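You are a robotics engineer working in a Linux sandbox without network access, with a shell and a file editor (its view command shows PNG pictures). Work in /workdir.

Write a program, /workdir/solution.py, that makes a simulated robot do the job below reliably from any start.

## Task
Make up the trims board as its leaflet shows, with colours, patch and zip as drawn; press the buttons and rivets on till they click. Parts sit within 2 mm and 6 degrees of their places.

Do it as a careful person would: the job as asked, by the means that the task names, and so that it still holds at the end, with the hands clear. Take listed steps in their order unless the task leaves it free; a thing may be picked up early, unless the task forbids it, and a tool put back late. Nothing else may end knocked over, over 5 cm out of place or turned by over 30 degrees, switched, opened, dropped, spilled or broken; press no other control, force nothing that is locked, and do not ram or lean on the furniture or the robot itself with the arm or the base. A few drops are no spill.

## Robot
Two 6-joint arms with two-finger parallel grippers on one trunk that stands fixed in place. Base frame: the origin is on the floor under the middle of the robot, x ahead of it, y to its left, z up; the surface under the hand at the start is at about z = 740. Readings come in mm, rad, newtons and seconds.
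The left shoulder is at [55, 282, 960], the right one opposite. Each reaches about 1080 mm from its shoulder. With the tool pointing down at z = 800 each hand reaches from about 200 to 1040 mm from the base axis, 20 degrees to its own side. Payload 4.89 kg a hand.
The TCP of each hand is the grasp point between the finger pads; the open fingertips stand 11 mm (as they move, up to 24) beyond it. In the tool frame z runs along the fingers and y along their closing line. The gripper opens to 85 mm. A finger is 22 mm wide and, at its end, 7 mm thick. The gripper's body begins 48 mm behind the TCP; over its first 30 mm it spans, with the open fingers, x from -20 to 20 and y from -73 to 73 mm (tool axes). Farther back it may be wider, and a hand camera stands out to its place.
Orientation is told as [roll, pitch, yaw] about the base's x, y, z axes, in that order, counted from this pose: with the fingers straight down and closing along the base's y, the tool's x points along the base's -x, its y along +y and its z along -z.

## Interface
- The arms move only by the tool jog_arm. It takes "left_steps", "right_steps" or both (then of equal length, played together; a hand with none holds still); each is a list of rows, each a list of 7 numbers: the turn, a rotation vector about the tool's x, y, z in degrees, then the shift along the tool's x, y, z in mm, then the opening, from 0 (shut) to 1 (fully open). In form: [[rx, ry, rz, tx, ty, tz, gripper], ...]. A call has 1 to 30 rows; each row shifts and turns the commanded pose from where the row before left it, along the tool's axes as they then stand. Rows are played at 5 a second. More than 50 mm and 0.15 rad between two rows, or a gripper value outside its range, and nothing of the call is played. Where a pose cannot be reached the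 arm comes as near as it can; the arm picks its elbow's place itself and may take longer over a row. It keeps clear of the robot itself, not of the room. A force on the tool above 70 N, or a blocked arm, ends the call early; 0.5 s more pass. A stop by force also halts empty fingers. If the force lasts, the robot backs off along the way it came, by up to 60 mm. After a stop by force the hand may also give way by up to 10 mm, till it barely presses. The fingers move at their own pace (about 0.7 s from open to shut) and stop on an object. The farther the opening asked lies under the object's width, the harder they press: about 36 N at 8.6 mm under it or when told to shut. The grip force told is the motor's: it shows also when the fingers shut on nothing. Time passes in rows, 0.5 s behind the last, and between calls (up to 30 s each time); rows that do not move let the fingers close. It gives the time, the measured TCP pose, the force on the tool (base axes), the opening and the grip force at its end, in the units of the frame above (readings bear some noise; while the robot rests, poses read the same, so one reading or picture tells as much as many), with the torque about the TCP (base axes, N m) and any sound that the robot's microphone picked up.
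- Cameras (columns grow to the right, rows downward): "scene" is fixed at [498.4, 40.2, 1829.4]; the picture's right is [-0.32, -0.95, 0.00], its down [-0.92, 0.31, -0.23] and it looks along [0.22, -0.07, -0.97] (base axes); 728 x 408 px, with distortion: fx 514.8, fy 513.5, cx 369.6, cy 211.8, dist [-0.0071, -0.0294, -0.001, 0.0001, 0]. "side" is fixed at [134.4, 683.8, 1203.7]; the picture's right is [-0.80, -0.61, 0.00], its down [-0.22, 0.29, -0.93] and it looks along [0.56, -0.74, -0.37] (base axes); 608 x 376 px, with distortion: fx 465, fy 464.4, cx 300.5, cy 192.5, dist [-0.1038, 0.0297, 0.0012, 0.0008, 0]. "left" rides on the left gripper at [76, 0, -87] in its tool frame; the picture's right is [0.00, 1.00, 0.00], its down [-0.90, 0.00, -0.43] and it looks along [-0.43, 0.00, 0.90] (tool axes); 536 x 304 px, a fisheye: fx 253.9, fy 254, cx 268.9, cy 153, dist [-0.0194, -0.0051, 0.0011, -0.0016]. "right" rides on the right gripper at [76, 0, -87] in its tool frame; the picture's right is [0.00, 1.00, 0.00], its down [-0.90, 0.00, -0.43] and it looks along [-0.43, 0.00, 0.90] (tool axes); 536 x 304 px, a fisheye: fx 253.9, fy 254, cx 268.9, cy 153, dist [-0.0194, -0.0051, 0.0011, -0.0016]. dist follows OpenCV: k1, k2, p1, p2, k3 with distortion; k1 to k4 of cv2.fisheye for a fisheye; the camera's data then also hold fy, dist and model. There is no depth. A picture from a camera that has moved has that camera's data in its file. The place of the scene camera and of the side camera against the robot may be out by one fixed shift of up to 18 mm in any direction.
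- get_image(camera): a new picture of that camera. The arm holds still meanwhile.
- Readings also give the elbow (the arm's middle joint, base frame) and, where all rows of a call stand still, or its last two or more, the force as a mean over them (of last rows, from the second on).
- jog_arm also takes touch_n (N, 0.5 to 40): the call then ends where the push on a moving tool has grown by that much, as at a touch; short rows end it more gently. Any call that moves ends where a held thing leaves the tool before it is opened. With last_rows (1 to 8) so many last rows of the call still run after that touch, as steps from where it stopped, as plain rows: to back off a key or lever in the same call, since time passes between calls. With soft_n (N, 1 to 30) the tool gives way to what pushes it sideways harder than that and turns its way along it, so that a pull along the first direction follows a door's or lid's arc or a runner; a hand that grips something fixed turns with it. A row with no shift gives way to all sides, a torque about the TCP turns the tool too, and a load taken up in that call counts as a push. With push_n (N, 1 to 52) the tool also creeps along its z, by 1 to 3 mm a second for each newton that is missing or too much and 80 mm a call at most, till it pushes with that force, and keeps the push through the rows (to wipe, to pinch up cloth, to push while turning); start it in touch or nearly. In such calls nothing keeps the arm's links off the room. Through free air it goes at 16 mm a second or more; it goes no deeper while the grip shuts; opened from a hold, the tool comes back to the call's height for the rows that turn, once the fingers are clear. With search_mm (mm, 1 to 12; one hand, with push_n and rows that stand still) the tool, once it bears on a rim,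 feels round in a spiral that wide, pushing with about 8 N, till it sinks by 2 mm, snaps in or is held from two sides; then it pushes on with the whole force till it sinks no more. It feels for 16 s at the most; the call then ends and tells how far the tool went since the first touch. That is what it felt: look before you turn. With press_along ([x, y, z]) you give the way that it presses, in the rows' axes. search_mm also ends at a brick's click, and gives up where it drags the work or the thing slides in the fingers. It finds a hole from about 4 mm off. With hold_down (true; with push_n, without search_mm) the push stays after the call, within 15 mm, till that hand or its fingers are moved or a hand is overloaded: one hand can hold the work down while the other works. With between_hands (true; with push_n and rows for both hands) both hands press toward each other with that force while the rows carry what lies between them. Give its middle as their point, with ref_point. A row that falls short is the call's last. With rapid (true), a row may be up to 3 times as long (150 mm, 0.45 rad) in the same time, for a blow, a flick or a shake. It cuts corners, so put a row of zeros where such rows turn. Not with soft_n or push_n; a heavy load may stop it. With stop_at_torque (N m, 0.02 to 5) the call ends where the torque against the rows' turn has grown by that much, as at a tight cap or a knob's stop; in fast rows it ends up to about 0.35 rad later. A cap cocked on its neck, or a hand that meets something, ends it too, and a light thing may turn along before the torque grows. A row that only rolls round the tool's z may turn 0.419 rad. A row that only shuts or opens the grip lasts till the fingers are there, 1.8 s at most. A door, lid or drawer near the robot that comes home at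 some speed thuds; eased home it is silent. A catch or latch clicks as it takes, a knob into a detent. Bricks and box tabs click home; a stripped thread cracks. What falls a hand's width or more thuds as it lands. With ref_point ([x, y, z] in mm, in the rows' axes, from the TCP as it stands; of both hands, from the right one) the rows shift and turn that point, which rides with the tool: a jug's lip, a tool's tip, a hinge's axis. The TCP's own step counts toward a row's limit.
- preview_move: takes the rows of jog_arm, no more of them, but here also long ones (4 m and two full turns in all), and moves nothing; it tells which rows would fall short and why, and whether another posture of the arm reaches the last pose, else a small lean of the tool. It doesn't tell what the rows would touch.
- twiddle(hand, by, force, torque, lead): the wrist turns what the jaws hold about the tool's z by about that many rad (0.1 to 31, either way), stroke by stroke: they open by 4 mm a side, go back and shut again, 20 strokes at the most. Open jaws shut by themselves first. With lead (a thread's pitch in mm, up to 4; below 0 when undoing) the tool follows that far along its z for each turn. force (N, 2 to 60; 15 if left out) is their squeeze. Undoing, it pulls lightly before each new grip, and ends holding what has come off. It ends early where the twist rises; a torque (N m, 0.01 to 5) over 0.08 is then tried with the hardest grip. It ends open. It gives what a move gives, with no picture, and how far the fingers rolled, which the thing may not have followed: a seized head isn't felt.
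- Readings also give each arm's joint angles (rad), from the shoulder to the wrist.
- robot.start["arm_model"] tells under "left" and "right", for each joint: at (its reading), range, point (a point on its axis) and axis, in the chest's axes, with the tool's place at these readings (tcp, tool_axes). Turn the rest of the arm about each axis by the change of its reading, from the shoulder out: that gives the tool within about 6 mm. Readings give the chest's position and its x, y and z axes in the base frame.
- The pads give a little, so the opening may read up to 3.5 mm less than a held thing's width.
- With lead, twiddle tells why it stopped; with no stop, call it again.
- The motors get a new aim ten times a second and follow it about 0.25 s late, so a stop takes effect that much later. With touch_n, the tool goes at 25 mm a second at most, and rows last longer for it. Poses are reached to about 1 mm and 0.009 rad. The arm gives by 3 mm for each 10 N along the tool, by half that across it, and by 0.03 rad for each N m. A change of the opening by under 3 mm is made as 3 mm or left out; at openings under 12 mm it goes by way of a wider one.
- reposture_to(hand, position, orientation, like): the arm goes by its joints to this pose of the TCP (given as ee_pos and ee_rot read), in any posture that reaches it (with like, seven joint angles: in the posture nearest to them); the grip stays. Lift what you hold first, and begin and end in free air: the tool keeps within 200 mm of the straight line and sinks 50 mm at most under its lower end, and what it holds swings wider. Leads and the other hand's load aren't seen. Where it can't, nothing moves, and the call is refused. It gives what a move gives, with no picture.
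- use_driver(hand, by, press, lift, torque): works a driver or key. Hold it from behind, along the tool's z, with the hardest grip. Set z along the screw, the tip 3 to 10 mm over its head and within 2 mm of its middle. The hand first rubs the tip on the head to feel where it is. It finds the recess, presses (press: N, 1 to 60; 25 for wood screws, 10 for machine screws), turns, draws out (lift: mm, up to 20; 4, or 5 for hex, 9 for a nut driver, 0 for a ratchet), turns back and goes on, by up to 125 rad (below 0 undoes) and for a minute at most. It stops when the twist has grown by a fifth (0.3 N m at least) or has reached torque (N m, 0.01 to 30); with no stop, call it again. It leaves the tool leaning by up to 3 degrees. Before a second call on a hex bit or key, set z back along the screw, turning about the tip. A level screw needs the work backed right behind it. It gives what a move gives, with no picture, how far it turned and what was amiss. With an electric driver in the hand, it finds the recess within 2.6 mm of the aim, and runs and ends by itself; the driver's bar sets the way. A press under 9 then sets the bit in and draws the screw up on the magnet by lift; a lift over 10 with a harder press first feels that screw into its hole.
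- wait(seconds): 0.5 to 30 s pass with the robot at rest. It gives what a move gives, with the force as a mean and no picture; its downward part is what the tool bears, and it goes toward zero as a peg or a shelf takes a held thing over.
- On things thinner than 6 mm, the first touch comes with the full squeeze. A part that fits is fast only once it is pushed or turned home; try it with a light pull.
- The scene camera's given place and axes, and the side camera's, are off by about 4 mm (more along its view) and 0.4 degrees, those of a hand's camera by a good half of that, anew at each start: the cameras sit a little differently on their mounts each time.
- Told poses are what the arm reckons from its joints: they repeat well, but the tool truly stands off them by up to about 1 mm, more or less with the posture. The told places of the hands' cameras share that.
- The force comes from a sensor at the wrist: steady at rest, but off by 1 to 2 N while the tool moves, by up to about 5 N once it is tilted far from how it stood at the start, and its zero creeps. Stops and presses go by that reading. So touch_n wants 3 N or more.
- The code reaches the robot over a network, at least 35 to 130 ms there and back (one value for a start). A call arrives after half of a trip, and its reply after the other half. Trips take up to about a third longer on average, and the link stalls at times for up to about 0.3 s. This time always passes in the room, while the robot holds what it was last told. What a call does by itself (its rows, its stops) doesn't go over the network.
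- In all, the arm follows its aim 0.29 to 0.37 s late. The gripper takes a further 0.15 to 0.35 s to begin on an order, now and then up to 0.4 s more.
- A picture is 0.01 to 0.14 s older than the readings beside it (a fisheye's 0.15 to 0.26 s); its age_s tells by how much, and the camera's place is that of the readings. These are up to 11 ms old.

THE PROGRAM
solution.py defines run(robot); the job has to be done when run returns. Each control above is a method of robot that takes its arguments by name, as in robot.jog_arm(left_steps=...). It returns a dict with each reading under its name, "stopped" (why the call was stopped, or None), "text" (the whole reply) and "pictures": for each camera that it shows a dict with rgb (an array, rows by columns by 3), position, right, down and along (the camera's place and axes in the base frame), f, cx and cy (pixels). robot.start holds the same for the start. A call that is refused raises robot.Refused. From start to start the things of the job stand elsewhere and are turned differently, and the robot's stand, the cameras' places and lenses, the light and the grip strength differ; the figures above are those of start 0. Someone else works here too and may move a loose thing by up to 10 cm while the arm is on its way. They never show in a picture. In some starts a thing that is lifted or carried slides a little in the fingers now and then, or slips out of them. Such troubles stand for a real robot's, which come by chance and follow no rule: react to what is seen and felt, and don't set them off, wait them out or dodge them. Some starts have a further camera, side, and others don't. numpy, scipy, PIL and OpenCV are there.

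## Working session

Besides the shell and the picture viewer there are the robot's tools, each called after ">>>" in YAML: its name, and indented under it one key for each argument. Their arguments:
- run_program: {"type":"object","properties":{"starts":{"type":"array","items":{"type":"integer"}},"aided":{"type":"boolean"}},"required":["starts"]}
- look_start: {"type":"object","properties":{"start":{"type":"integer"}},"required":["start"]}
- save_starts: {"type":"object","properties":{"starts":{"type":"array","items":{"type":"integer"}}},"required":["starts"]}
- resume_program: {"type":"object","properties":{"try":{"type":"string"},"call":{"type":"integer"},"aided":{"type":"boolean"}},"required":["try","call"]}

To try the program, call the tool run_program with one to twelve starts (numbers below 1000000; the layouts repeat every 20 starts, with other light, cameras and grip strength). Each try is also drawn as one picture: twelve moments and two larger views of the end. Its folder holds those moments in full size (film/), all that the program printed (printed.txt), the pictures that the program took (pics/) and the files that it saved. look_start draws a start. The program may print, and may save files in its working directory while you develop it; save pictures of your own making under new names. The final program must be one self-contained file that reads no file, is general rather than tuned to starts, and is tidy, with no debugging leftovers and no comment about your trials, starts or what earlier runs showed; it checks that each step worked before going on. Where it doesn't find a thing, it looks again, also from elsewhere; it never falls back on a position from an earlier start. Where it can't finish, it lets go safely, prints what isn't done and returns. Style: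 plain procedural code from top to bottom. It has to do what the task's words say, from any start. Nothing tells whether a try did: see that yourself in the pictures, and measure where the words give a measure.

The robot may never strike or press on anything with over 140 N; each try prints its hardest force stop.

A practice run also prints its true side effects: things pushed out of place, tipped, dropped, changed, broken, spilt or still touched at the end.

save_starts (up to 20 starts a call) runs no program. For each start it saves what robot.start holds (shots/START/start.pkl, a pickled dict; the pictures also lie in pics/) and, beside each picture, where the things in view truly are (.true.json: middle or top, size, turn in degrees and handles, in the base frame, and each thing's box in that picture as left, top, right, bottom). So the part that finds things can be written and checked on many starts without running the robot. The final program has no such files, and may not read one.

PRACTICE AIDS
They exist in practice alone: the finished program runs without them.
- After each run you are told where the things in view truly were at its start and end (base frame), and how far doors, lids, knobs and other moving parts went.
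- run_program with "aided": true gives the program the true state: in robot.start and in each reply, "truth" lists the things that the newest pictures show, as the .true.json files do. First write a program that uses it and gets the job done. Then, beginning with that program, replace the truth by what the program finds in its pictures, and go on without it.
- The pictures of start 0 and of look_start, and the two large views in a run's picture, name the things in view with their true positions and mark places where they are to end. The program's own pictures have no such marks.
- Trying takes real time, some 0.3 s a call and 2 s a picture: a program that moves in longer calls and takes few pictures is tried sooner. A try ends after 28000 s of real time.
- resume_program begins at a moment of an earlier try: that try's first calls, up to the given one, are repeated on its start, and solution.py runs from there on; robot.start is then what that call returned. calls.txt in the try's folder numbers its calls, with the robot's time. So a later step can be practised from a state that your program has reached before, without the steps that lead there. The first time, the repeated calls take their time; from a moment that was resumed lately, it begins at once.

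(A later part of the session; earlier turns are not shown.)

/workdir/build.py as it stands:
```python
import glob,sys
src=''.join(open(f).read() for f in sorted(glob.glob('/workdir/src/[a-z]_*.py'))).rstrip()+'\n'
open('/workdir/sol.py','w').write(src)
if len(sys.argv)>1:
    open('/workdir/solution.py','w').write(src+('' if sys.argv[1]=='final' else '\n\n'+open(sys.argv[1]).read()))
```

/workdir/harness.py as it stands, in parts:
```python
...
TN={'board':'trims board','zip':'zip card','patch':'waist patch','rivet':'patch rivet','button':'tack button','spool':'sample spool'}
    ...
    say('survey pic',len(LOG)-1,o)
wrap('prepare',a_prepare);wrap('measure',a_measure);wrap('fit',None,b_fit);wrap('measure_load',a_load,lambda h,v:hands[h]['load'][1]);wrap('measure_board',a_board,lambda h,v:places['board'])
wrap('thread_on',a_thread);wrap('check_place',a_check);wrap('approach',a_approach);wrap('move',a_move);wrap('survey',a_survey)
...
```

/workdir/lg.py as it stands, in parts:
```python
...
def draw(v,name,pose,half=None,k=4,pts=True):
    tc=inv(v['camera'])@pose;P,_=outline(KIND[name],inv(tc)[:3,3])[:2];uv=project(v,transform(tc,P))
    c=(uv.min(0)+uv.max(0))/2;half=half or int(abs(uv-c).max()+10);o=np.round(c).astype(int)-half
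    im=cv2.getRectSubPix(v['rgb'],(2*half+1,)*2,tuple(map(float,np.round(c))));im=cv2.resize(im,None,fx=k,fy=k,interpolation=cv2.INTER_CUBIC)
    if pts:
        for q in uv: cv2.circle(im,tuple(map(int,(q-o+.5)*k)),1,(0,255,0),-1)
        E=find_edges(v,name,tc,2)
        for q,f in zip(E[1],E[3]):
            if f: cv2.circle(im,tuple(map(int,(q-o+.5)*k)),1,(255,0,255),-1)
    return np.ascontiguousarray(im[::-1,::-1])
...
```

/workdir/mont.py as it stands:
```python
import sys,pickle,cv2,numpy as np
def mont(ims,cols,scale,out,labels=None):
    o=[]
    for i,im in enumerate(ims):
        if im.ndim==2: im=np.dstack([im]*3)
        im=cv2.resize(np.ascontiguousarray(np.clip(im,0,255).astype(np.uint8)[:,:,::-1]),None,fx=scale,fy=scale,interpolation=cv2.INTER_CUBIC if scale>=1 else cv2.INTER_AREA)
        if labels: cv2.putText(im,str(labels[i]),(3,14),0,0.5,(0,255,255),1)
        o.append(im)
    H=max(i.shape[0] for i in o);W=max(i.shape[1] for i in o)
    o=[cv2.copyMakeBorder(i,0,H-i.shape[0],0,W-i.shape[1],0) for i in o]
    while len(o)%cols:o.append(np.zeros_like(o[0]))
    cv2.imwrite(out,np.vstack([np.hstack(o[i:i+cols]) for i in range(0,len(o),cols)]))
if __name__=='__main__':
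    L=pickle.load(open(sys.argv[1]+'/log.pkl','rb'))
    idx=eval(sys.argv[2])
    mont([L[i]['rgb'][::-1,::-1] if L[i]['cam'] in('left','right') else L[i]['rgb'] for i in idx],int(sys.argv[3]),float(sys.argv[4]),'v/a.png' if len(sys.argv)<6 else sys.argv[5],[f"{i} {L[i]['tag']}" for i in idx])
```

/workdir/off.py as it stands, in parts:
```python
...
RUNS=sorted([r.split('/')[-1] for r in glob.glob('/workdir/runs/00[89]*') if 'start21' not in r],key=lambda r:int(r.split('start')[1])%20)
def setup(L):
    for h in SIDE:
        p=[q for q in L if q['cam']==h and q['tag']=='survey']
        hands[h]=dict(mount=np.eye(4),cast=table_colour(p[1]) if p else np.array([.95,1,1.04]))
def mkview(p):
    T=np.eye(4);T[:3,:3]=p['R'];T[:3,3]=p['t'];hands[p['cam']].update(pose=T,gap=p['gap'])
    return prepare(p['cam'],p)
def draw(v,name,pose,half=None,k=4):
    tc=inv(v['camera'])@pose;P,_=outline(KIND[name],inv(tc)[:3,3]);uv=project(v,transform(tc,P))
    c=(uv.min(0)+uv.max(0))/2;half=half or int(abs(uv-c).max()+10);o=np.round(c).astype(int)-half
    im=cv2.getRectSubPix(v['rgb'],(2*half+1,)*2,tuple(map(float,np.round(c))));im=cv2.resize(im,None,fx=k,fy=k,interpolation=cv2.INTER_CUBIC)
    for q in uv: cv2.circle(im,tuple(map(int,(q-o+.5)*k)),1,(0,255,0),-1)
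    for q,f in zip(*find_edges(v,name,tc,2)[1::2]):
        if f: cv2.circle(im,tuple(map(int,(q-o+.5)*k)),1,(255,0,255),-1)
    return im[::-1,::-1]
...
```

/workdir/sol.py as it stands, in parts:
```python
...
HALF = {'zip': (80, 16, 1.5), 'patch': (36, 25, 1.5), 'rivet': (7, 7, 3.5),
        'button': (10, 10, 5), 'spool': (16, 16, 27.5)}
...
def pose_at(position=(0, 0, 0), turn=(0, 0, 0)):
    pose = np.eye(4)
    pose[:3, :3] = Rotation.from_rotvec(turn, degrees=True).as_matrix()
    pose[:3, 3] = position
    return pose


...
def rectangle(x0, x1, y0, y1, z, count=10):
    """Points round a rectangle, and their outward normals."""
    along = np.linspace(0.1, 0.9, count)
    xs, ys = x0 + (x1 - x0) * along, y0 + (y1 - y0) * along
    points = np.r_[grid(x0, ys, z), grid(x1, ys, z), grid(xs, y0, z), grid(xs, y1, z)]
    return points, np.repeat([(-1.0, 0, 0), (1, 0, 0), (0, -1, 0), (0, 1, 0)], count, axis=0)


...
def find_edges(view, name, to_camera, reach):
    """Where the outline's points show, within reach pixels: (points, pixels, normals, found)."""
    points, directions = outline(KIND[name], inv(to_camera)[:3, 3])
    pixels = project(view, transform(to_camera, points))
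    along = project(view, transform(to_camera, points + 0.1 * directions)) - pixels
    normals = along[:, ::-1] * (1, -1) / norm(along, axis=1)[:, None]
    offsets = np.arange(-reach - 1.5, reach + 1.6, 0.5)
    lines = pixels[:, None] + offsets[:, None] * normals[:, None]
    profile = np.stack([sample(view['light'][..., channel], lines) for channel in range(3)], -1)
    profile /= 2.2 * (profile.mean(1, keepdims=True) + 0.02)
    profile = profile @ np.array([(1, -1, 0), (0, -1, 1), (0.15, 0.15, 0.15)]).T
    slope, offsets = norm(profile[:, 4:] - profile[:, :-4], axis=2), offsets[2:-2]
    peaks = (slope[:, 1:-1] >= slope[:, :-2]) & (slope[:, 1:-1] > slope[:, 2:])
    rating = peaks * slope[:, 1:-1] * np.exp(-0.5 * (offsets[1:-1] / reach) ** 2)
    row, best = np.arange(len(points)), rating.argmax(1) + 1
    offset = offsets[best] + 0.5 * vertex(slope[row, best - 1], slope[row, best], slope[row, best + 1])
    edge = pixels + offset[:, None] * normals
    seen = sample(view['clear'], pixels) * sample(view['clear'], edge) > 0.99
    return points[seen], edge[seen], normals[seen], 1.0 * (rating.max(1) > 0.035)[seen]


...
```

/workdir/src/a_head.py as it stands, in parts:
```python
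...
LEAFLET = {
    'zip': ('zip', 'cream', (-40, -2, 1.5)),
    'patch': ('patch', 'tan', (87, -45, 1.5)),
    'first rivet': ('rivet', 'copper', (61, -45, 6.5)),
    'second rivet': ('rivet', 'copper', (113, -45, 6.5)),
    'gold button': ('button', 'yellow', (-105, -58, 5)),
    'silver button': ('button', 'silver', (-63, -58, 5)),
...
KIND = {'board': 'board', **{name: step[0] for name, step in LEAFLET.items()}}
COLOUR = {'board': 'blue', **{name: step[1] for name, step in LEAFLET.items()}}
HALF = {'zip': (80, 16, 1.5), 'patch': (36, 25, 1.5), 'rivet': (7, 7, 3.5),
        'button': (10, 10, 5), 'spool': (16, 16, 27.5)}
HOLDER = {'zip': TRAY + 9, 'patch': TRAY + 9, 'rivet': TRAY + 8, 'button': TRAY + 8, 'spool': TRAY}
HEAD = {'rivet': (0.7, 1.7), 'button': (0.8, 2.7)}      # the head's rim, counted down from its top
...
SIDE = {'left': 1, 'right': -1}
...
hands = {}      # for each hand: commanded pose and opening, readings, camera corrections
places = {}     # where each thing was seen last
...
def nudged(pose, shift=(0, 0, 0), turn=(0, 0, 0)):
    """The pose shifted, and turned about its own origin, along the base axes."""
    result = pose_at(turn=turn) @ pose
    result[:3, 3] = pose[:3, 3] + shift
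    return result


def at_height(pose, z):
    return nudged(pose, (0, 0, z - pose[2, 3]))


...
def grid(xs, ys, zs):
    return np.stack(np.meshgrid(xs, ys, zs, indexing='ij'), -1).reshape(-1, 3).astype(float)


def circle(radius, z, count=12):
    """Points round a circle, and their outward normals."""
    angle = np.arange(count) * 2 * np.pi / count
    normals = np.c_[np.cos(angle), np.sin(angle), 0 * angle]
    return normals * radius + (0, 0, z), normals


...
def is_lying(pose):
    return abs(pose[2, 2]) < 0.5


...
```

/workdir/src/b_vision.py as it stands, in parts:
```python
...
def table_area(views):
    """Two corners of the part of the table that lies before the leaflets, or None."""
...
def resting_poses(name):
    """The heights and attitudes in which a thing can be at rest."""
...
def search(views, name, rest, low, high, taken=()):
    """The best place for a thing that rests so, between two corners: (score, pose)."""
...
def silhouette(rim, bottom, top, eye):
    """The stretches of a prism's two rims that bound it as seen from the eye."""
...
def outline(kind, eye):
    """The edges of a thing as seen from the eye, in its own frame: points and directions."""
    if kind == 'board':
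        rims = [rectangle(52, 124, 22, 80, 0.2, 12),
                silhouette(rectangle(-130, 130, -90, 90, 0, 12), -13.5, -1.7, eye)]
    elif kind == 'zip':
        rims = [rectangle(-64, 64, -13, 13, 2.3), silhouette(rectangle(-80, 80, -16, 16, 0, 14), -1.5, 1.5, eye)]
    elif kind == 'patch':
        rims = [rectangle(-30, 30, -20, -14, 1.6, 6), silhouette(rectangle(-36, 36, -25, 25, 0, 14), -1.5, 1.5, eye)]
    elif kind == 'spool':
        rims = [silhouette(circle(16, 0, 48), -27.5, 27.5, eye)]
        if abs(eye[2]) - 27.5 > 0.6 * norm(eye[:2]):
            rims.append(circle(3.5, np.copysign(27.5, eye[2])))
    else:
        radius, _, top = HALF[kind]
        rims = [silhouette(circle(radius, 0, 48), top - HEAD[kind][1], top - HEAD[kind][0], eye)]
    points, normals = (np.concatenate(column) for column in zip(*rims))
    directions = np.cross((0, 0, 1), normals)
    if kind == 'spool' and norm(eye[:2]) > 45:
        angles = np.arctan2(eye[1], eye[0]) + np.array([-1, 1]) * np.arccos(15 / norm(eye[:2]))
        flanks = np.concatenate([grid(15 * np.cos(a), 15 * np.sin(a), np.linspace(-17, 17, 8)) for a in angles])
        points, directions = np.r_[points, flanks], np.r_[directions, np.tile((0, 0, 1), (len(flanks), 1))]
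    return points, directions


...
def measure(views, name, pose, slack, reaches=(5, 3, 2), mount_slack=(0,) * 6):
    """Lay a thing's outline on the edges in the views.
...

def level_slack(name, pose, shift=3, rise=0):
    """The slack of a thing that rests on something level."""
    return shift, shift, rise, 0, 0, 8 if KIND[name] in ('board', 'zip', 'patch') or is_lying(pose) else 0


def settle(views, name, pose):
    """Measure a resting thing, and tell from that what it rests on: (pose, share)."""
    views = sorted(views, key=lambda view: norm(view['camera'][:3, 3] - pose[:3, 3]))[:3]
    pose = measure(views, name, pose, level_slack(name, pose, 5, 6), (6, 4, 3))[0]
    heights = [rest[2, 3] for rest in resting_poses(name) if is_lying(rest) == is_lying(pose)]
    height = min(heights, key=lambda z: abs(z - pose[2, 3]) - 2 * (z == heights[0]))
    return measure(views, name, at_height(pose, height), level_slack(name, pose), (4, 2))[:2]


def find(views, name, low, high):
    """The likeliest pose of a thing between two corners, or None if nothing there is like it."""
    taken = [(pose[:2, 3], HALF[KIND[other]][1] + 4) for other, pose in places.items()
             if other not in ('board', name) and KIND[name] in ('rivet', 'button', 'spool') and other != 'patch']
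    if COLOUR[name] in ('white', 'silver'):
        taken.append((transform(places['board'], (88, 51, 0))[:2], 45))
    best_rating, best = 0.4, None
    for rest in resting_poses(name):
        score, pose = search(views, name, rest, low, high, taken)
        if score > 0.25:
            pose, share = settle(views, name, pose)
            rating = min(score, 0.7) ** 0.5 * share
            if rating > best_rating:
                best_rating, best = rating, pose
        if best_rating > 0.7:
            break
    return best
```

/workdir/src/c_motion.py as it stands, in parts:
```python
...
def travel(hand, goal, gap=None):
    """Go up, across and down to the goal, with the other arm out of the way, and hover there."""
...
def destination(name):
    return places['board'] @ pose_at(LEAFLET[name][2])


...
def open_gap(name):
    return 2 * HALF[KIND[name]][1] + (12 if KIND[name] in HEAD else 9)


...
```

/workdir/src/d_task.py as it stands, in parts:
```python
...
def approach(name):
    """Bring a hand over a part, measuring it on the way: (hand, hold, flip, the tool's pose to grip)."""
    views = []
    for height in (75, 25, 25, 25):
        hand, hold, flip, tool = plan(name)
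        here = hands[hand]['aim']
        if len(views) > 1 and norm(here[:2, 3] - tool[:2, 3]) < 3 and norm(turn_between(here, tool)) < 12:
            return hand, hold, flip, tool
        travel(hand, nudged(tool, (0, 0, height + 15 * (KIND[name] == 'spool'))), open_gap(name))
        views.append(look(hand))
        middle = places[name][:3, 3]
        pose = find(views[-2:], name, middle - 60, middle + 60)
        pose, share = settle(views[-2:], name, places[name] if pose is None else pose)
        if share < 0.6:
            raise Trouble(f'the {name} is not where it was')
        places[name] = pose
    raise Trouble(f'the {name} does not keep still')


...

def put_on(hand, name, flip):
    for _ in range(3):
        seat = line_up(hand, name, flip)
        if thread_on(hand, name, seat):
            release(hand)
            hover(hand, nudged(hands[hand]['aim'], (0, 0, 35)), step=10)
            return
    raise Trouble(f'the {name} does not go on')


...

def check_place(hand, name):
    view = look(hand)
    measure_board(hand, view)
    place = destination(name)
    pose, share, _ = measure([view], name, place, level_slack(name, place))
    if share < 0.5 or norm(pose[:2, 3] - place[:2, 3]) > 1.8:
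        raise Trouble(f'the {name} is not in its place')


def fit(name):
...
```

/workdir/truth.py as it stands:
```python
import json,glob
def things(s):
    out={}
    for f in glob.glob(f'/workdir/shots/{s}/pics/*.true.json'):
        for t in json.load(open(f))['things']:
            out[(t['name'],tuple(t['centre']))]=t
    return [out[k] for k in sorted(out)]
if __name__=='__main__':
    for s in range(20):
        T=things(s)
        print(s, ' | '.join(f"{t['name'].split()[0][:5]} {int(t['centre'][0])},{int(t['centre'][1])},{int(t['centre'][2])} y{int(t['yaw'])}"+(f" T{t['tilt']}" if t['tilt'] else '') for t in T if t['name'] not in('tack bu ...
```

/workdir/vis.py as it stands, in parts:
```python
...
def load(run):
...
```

View /workdir/v/a.png

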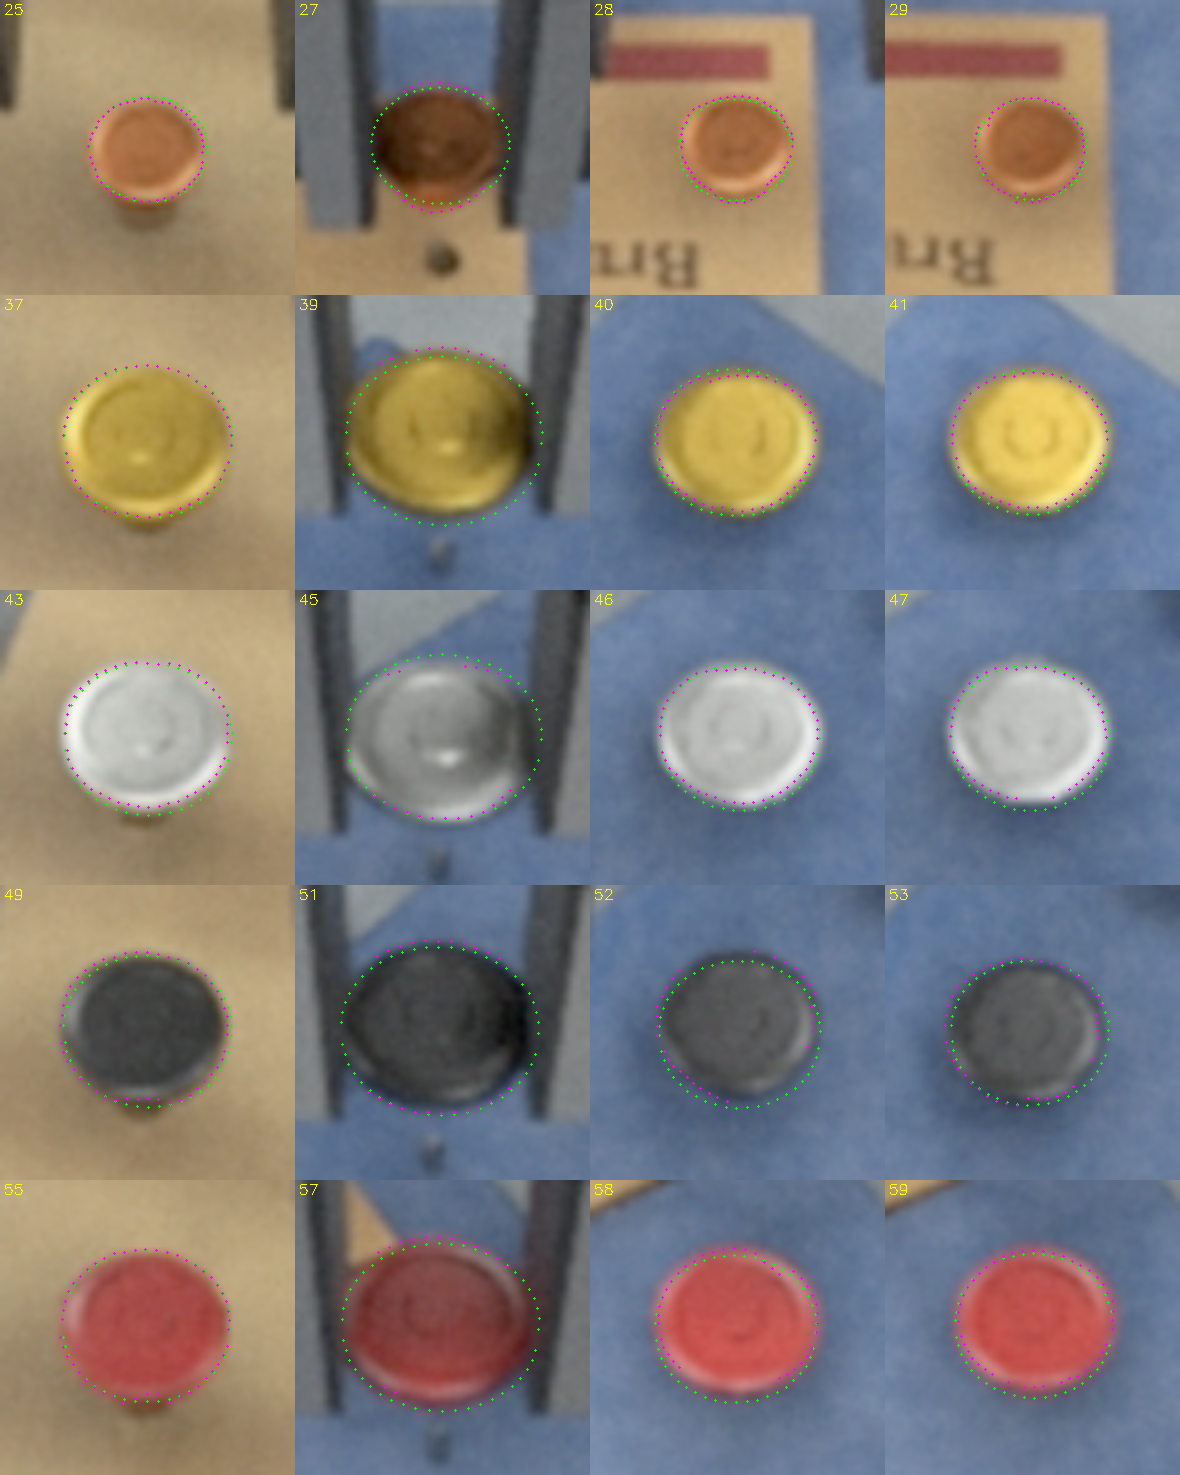

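```bash
cd /workdir && python3 - <<'EOF'
import re
def sub(f,a,b):
    s=open(f).read();assert s.count(a)==1,(f,a,s.count(a));open(f,'w').write(s.replace(a,b))
A,B,D='src/a_head.py','src/b_vision.py','src/d_task.py'
s=open(A).read().replace('-58, 5))','-58, 5.25))').replace("'button': (10, 10, 5),","'button': (10, 10, 5.25),");open(A,'w').write(s)
sub(B,"""        rims = [silhouette(circle(16, 0, 48), -27.5, 27.5, eye)]
        if abs(eye[2]) - 27.5 > 0.6 * norm(eye[:2]):
            rims.append(circle(3.5, np.copysign(27.5, eye[2])))
""","""        points, normals = silhouette(circle(16, 0, 48), -27.5, 27.5, eye)
        plain = (points[:, 2] * eye[2] > 0) | (normals @ eye > 0.6 * norm(eye[:2]))
        rims = [(points[plain], normals[plain])]
        if abs(eye[2]) - 27.5 > 0.6 * norm(eye[:2]):
            rims.append(circle(3.5, np.copysign(27.5, eye[2])))
""")
sub(B,"grid(15 * np.cos(a), 15 * np.sin(a), np.linspace(-17, 17, 8))","grid(15.5 * np.cos(a), 15.5 * np.sin(a), range(-14, 15, 4))")
sub(B,"""    \"\"\"Measure a resting thing, and tell from that what it rests on: (pose, share).\"\"\"
    views = sorted(views, key=lambda view: norm(view['camera'][:3, 3] - pose[:3, 3]))[:3]
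    pose = measure(views, name, pose, level_slack(name, pose, 5, 6), (6, 4, 3))[0]
    heights = [rest[2, 3] for rest in resting_poses(name) if is_lying(rest) == is_lying(pose)]
    height = min(heights, key=lambda z: abs(z - pose[2, 3]) - 2 * (z == heights[0]))
    return measure(views, name, at_height(pose, height), level_slack(name, pose), (4, 2))[:2]
""","""    \"\"\"Measure a thing that rests on something level, in the nearest views: (pose, share).\"\"\"
    views = sorted(views, key=lambda view: norm(view['camera'][:3, 3] - pose[:3, 3]))[:3]
    yaw = 8 if KIND[name] in ('board', 'zip', 'patch') or is_lying(pose) else 0
    fits = [measure(views, name, pose, (3, 3, 0, 0, 0, yaw), reaches)[:2] for reaches in ((3, 2), (7, 4, 2))]
    return max(fits, key=lambda fit: fit[1])
""")
sub(B,"""def level_slack(name, pose, shift=3, rise=0):
    \"\"\"The slack of a thing that rests on something level.\"\"\"
    return shift, shift, rise, 0, 0, 8 if KIND[name] in ('board', 'zip', 'patch') or is_lying(pose) else 0


""","")
sub(B,"""    for rest in resting_poses(name):
        score, pose = search(views, name, rest, low, high, taken)
        if score > 0.25:
            pose, share = settle(views, name, pose)
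            rating = min(score, 0.7) ** 0.5 * share
""","""    rests = resting_poses(name)
    if name in places:
        rests.sort(key=lambda rest: abs(rest[2, 3] - places[name][2, 3]) > 1)
    for rest in rests:
        score, pose = search(views, name, rest, low, high, taken)
        if score > 0.25:
            pose, share = settle(views, name, pose)
            rating = min(score, 0.7) ** 0.5 * share - 0.06 * (rest is not rests[0])
""")
sub(B,"if best_rating > 0.7:","if best_rating > 0.75:")
sub(D,"""    for height in (75, 25, 25, 25):""","""    for height, aside in ((75, 50), (25, 0), (25, 0), (25, 0)):""")
sub(D,"""        travel(hand, nudged(tool, (0, 0, height + 15 * (KIND[name] == 'spool'))), open_gap(name))
""","""        above = nudged(tool, (0, 0, height + 15 * (KIND[name] == 'spool')))
        inward = np.sign(tool[:3, 1] @ (hands[hand]['shoulder'] - tool[:3, 3]))
        travel(hand, nudged(above, aside * inward * tool[:3, 1] * (1, 1, 0)), open_gap(name))
""")
sub(D,"""        pose = find(views[-2:], name, middle - 60, middle + 60)""","""        pose = find(views[-2:], name, middle - 110, middle + 110)""")
sub(D,"""def check_place(hand, name):""","""def check_place(hand, name, rise=0):""")
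sub(D,"""    place = destination(name)
    pose, share, _ = measure([view], name, place, level_slack(name, place))
    if share < 0.5 or norm(pose[:2, 3] - place[:2, 3]) > 1.8:""","""    place = nudged(destination(name), (0, 0, rise))
    pose, share = settle([view], name, place)
    if share < 0.45 or norm(pose[:2, 3] - place[:2, 3]) > 2:""")
sub(D,"""    put_on(hand, name, flip)
    check_place(hand, name)""","""    put_on(hand, name, flip)
    check_place(hand, name, rise=1.2 * (KIND[name] in HEAD))""")
EOF
cat > ed.py <<'EOF'
A,B,C,D='src/a_head.py','src/b_vision.py','src/c_motion.py','src/d_task.py'
def sub(f,a,b):
    s=open(f).read();assert s.count(a)==1,(f,a,s.count(a));open(f,'w').write(s.replace(a,b))
def fn(f,name,new):
    import re
    s=open(f).read();m=re.search(r'^def '+name+r'\(.*?(?=^def |^# ----|\Z)',s,re.S|re.M);assert m,name
    open(f,'w').write(s[:m.start()]+(new.strip('\n')+'\n\n\n' if new.strip() else '')+s[m.end():])
EOF
cat > t1.py <<'EOF'
from off import *
CAL=pickle.load(open('cal.pkl','rb'))
DBG=[];_s,_t=sol.search,sol.settle
def s(*a,**k):
    r=_s(*a,**k);DBG.append([r[1][2,3],r[0],0]);return r
def t(*a,**k):
    r=_t(*a,**k);DBG[-1][2]=r[1];return r
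sol.search,sol.settle=s,t
for r in RUNS[int(sys.argv[1])::2]:
    L=load(r);setup(L);n=int(r.split('start')[1])%20;T=things(n)
    for h in SIDE: hands[h]['mount']=CAL[r,h]
    V=[mkview(p) for p in L if p['tag'] in('survey','mid')];t0=time.time()
    ar=table_area(V);places.clear();places['board']=CAL[r,'left','B']
    for name in sorted(LEAFLET,key=lambda n:COLOUR[n] in('white','silver')):
        del DBG[:];P=find(V,name,ar[0],ar[1]-[10,0]);d=' '.join('%d:%.2f/%.2f'%tuple(d) for d in DBG)
        if P is None: print(n,name,'NONE',d);continue
        places[name]=P
        q=min([t for t in T if t['name']==TN[KIND[name]]],key=lambda t:norm(t['centre'][:2]-P[:2,3]));e=norm(q['centre']-P[:3,3])
        if e>4: print(n,name,'%.0f'%e,q['centre'][2],d,'%.0fs'%(time.time()-t0),flush=True)
EOF
python3 build.py; (OMP_NUM_THREADS=1 python3 t1.py 0 > o0.txt 2>&1 & sleep 2; OMP_NUM_THREADS=1 python3 t1.py 1 > o1.txt 2>&1; wait); cat o0.txt o1.txt; sed -i "s/wrap('measure',a_measure);/wrap('measure',a_measure);wrap('settle',a_measure);/" harness.py; python3 build.py harness.py
```

```text
8 white spool NONE 775:0.38/0.34 767:0.39/0.37 781:0.38/0.38 755:0.54/0.58 763:0.51/0.45 769:0.49/0.33
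12 second rivet 8 759.0 759:0.88/0.85 751:0.89/0.93 743:0.78/0.62 757:0.90/0.88 3s
12 yellow spool NONE 775:0.10/0.00 767:0.10/0.00 781:0.08/0.00 755:0.70/0.37 763:0.68/0.47 769:0.67/0.44
12 white spool 11 775.0 775:0.30/0.23 767:0.37/0.27 781:0.26/0.22 755:0.69/0.53 763:0.71/0.58 769:0.74/0.61 15s
14 yellow spool NONE 775:0.17/0.00 767:0.14/0.00 781:0.09/0.00 755:0.22/0.00 763:0.19/0.00 769:0.17/0.00
16 green spool NONE 775:0.20/0.00 767:0.17/0.00 781:0.16/0.00 755:0.26/0.55 763:0.25/0.00 769:0.19/0.00
1 white spool NONE 775:0.25/0.00 767:0.33/0.24 781:0.25/0.67 755:0.40/0.58 763:0.57/0.24 769:0.44/0.14
5 green spool 8 775.0 775:0.97/0.80 767:0.91/0.88 781:0.97/0.76 755:0.03/0.00 763:0.03/0.00 769:0.04/0.00 5s
17 yellow spool NONE 775:0.15/0.00 767:0.13/0.00 781:0.16/0.00 755:0.94/0.46 763:0.90/0.43 769:0.74/0.45
17 white spool NONE 775:0.24/0.00 767:0.25/0.00 781:0.24/0.00 755:0.54/0.37 763:0.47/0.39 769:0.42/0.45
19 yellow spool 9 755.0 775:0.08/0.00 767:0.10/0.00 781:0.15/0.00 755:0.96/0.65 763:0.95/0.75 769:0.94/0.63 10s
19 white spool 9 755.0 775:0.31/0.17 767:0.32/0.16 781:0.30/0.19 755:0.92/0.63 763:0.90/0.73 769:0.88/0.45 28s
```

```bash
cd /workdir && rm -f v/a.png && cat > t.py <<'EOF'
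from off import *
CAL=pickle.load(open('cal.pkl','rb'))
ims=[];lab=[]
for n in (12,17,19,14):
    r=RUNS[n];L=load(r);setup(L);T=things(n)
    for h in SIDE: hands[h]['mount']=CAL[r,h]
    V=[mkview(p) for p in L if p['tag'] in('survey','mid')]
    for q in [t for t in T if t['name']=='sample spool' and t['centre'][2]<760][:2]:
        P=pose_at(np.add(q['centre'],(0,0,.3)),(0,0,q['yaw']))@pose_at(turn=(0,90,0))
        vs=sorted(V,key=lambda v:norm(v['camera'][:3,3]-P[:3,3]))[:3]
        p,sh=settle(vs,'white spool',P)
        print(n,q,p[:3,3],sh,[int(norm(v['camera'][:3,3]-P[:3,3])) for v in vs])
        for v in vs: ims.append(draw(v,'white spool',p,34,3));lab.append(n)
mont(ims,6,1,'v/a.png',lab)
EOF
python3 t.py
```

```text
12 {'name': 'sample spool', 'centre': [921.0, -430.0, 755.0], 'size': [32.0, 30.0, 55.0], 'yaw': 6.0, 'tilt': 90, 'foot_top_z': [740.0, 770.0], 'box': [14, 205, 31, 223]} [ 927.158 -429.353  755.3  ] 0.29850746268656714 [342, 481, 621]
17 {'name': 'sample spool', 'centre': [879.0, -396.0, 755.0], 'size': [32.0, 30.0, 55.0], 'yaw': 165.0, 'tilt': 90, 'foot_top_z': [733.0, 777.0], 'box': [22, 202, 39, 220]} [ 880.456 -394.183  755.3  ] 0.24305555555555555 [311, 452, 582]
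17 {'name': 'sample spool', 'centre': [949.0, -112.0, 755.0], 'size': [32.0, 30.0, 55.0], 'yaw': -4.0, 'tilt': 90, 'foot_top_z': [733.0, 777.0], 'box': [85, 235, 108, 251]} [ 954.593 -117.904  755.3  ] 0.41346153846153844 [341, 484, 520]
19 {'name': 'sample spool', 'centre': [585.0, -232.0, 755.0], 'size': [32.0, 30.0, 55.0], 'yaw': -95.0, 'tilt': 90, 'foot_top_z': [735.0, 775.0], 'box': [17, 56, 40, 91]} [ 586.744 -235.769  755.3  ] 0.16666666666666666 [247, 392, 398]
19 {'name': 'sample spool', 'centre': [586.0, -351.0, 755.0], 'size': [32.0, 30.0, 55.0], 'yaw': -86.0, 'tilt': 90, 'foot_top_z': [735.0, 775.0], 'box': [-3, 65, 18, 99]} [ 584.028 -353.588  755.3  ] 0.5 [242, 405, 411]
14 {'name': 'sample spool', 'centre': [636.0, -165.0, 755.0], 'size': [32.0, 30.0, 55.0], 'yaw': -178.0, 'tilt': 90, 'foot_top_z': [735.0, 775.0], 'box': [72, 122, 99, 139]} [ 635.221 -170.205  755.3  ] 0.2620689655172414 [264, 386, 419]
14 {'name': 'sample spool', 'centre': [766.0, -450.0, 755.0], 'size': [32.0, 30.0, 55.0], 'yaw': 9.0, 'tilt': 90, 'foot_top_z': [740.0, 770.0], 'box': [27, 170, 43, 186]} [ 777.817 -451.922  755.3  ] 0.3958333333333333 [305, 431, 520]
```

View /workdir/v/a.png

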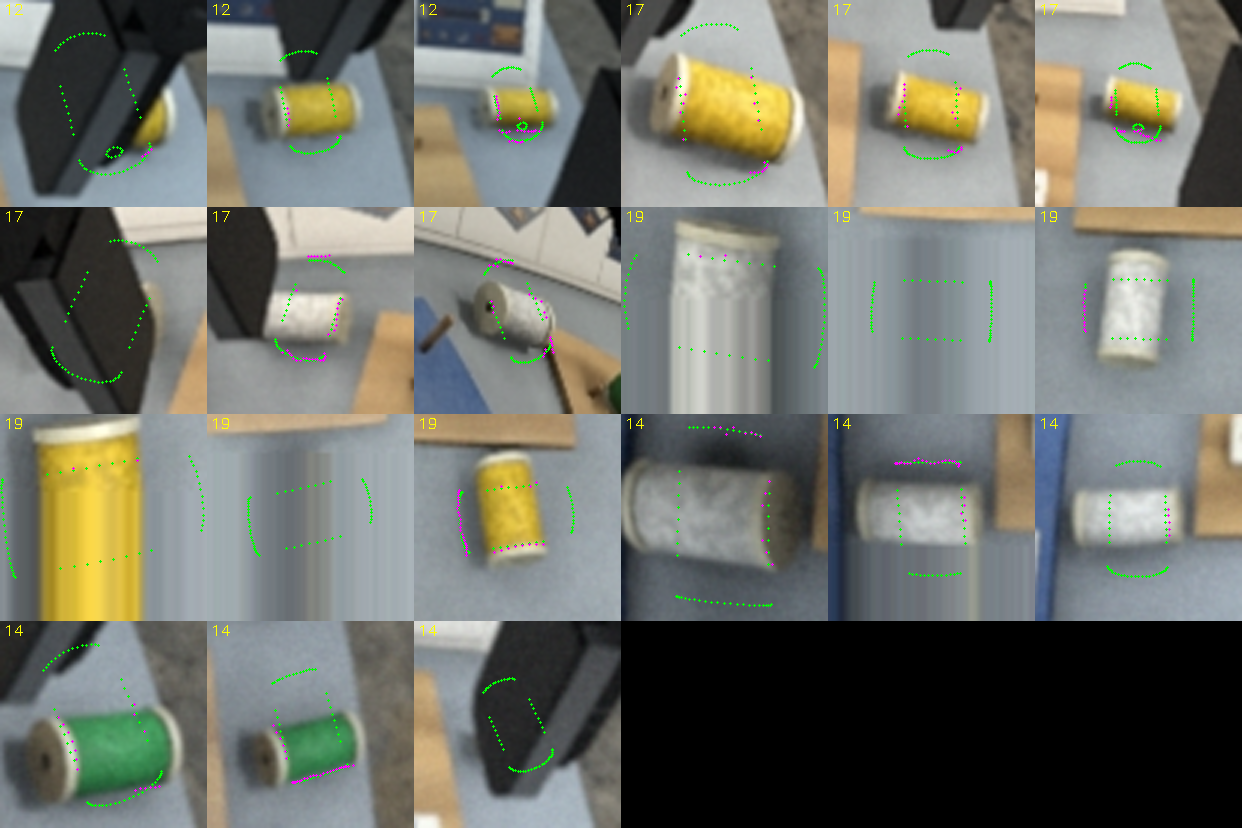

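```bash
cd /workdir && rm -f v/a.png && sed -i "s/(0,0,q\['yaw'\]))/(0,0,q['yaw']+90))/; s/print(n,q,/print(n,q['centre'],/" t.py && python3 t.py
```

```text
12 [921.0, -430.0, 755.0] [ 920.565 -430.215  755.3  ] 0.7631578947368421 [342, 481, 621]
17 [879.0, -396.0, 755.0] [ 878.08  -396.362  755.3  ] 0.4274193548387097 [311, 452, 582]
17 [949.0, -112.0, 755.0] [ 948.893 -112.139  755.3  ] 0.7087378640776699 [341, 484, 520]
19 [585.0, -232.0, 755.0] [ 585.266 -233.042  755.3  ] 0.6309523809523809 [247, 392, 398]
19 [586.0, -351.0, 755.0] [ 584.387 -351.316  755.3  ] 0.5952380952380952 [242, 405, 411]
14 [636.0, -165.0, 755.0] [ 635.458 -164.925  755.3  ] 0.7933333333333333 [264, 386, 419]
14 [766.0, -450.0, 755.0] [ 764.947 -450.702  755.3  ] 0.897196261682243 [305, 431, 520]
```

View /workdir/v/a.png

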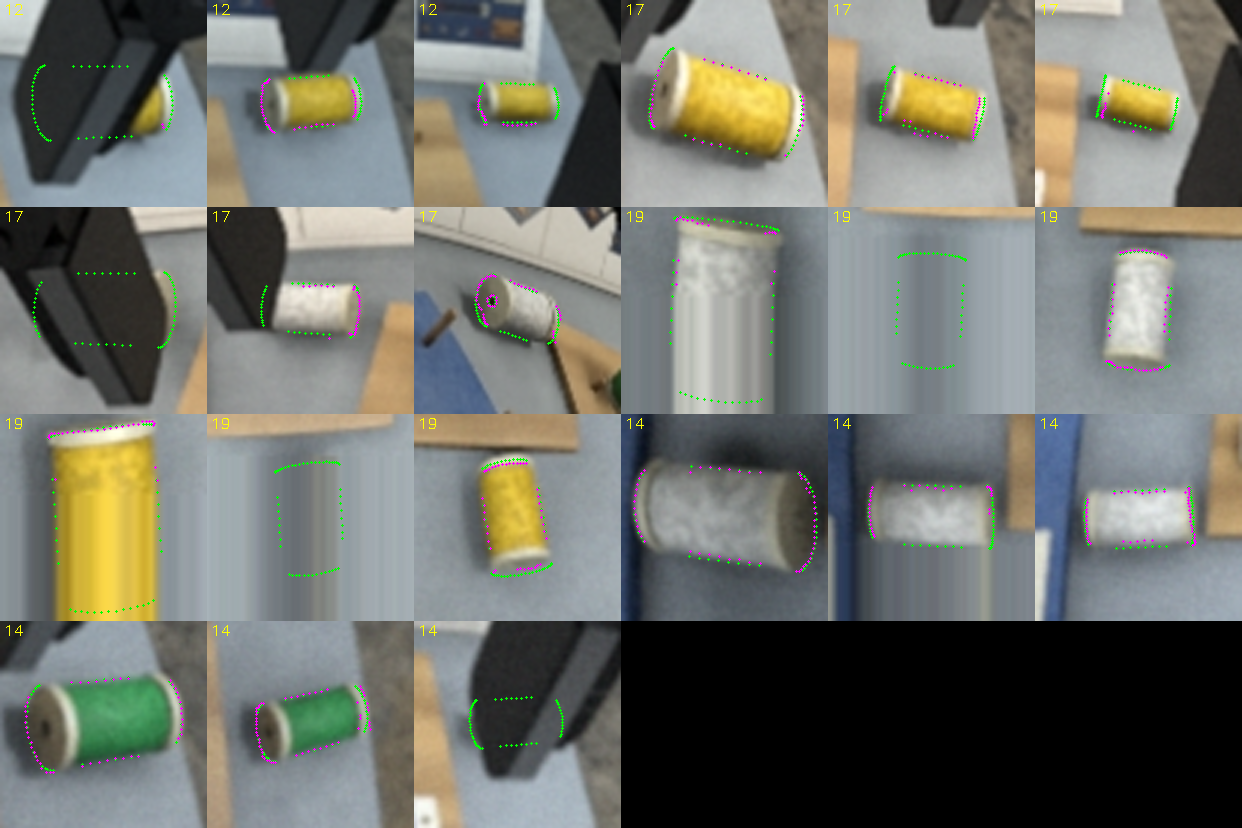

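```bash
cd /workdir && python3 - <<'EOF'
from ed import *
fn(B,'outline','''
def spool_rims(colour, eye):
    """The rims of a spool that show well: of its near end, and where its thread or its body ends."""
    points, normals = circle(1, 0, 48)
    facing = normals @ eye / (norm(eye[:2]) + 1e-9)
    rims = []
    for end in (-1, 1):
        steep = (end * eye[2] - 27.5) / (norm(eye[:2]) + 1e-9)
        arcs = []
        if steep > (0 if colour == 'white' else 0.4):
            arcs.append((16, 27.5, facing * norm(eye[:2]) < 16))
        if steep > 0.6:
            rims.append(circle(3.5, end * 27.5))
        if norm(eye[:2]) > 45 and colour != 'white':
            arcs.append((16 if steep > 0 else 15, 23.9, facing > 0.4))
        elif norm(eye[:2]) > 30 and steep <= 0:
            arcs.append((16, 27.5, facing > 0.4))
        rims += [(points[shown] * radius + (0, 0, end * z), normals[shown]) for radius, z, shown in arcs]
    return rims


def outline(name, eye):
    """The edges of a thing as seen from the eye, in its own frame: points and directions."""
    kind = KIND[name]
    if kind == 'board':
        rims = [rectangle(52, 124, 22, 80, 0.2, 12),
                silhouette(rectangle(-130, 130, -90, 90, 0, 12), -13.5, -1.7, eye)]
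    elif kind == 'zip':
        rims = [rectangle(-64, 64, -13, 13, 2.3), silhouette(rectangle(-80, 80, -16, 16, 0, 14), -1.5, 1.5, eye)]
    elif kind == 'patch':
        rims = [rectangle(-30, 30, -20, -14, 1.6, 6), silhouette(rectangle(-36, 36, -25, 25, 0, 14), -1.5, 1.5, eye)]
    elif kind == 'spool':
        rims = spool_rims(COLOUR[name], eye)
    else:
        radius, _, top = HALF[kind]
        rims = [silhouette(circle(radius, 0, 48), top - HEAD[kind][1], top - HEAD[kind][0], eye)]
    points, normals = (np.concatenate(column) for column in zip(*rims))
    directions = np.cross((0, 0, 1), normals)
    if kind == 'spool' and norm(eye[:2]) > 45:
        angles = np.arctan2(eye[1], eye[0]) + np.array([-1, 1]) * np.arccos(15 / norm(eye[:2]))
        flanks = np.concatenate([grid(15.4 * np.cos(a), 15.4 * np.sin(a), range(-18, 19, 3)) for a in angles])
        points, directions = np.r_[points, flanks], np.r_[directions, np.tile((0, 0, 1), (len(flanks), 1))]
    return points, directions
''')
sub(B,"outline(KIND[name], inv(to_camera)[:3, 3])","outline(name, inv(to_camera)[:3, 3])")
EOF
sed -i 's/outline(KIND\[name\],/outline(name,/' off.py lg.py; python3 t.py;  (OMP_NUM_THREADS=1 python3 t1.py 0 > o0.txt 2>&1 & sleep 2; OMP_NUM_THREADS=1 python3 t1.py 1 > o1.txt 2>&1; wait); cat o0.txt o1.txt; python3 build.py harness.py
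```

```text
12 [921.0, -430.0, 755.0] [ 920.74  -430.161  755.3  ] 0.7282608695652174 [342, 481, 621]
17 [879.0, -396.0, 755.0] [ 877.867 -396.898  755.3  ] 0.46153846153846156 [311, 452, 582]
17 [949.0, -112.0, 755.0] [ 949.271 -112.193  755.3  ] 0.6829268292682927 [341, 484, 520]
19 [585.0, -232.0, 755.0] [ 585.344 -233.03   755.3  ] 0.6666666666666666 [247, 392, 398]
19 [586.0, -351.0, 755.0] [ 580.805 -351.434  755.3  ] 0.6632653061224489 [242, 405, 411]
14 [636.0, -165.0, 755.0] [ 635.551 -164.954  755.3  ] 0.8043478260869565 [264, 386, 419]
14 [766.0, -450.0, 755.0] [ 764.935 -450.732  755.3  ] 0.8721804511278195 [305, 431, 520]
8 white spool NONE 775:0.38/0.48 767:0.39/0.38 781:0.38/0.47 755:0.54/0.39 763:0.51/0.39 769:0.49/0.34
12 second rivet 8 759.0 759:0.88/0.85 751:0.89/0.93 743:0.78/0.62 757:0.90/0.88 1s
12 yellow spool NONE 775:0.10/0.00 767:0.10/0.00 781:0.08/0.00 755:0.70/0.35 763:0.68/0.50 769:0.67/0.46
12 white spool 11 775.0 775:0.30/0.27 767:0.37/0.28 781:0.26/0.23 755:0.69/0.51 763:0.71/0.58 769:0.74/0.59 8s
14 yellow spool NONE 775:0.17/0.00 767:0.14/0.00 781:0.09/0.00 755:0.22/0.00 763:0.19/0.00 769:0.17/0.00
16 green spool NONE 775:0.20/0.00 767:0.17/0.00 781:0.16/0.00 755:0.26/0.47 763:0.25/0.00 769:0.19/0.00
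1 white spool NONE 775:0.25/0.00 767:0.33/0.24 781:0.25/0.69 755:0.40/0.59 763:0.57/0.24 769:0.44/0.45
17 white spool NONE 775:0.24/0.00 767:0.25/0.00 781:0.24/0.00 755:0.54/0.35 763:0.47/0.42 769:0.42/0.38
19 white spool 9 755.0 775:0.31/0.16 767:0.32/0.13 781:0.30/0.33 755:0.92/0.68 763:0.90/0.70 769:0.88/0.45 14s
```

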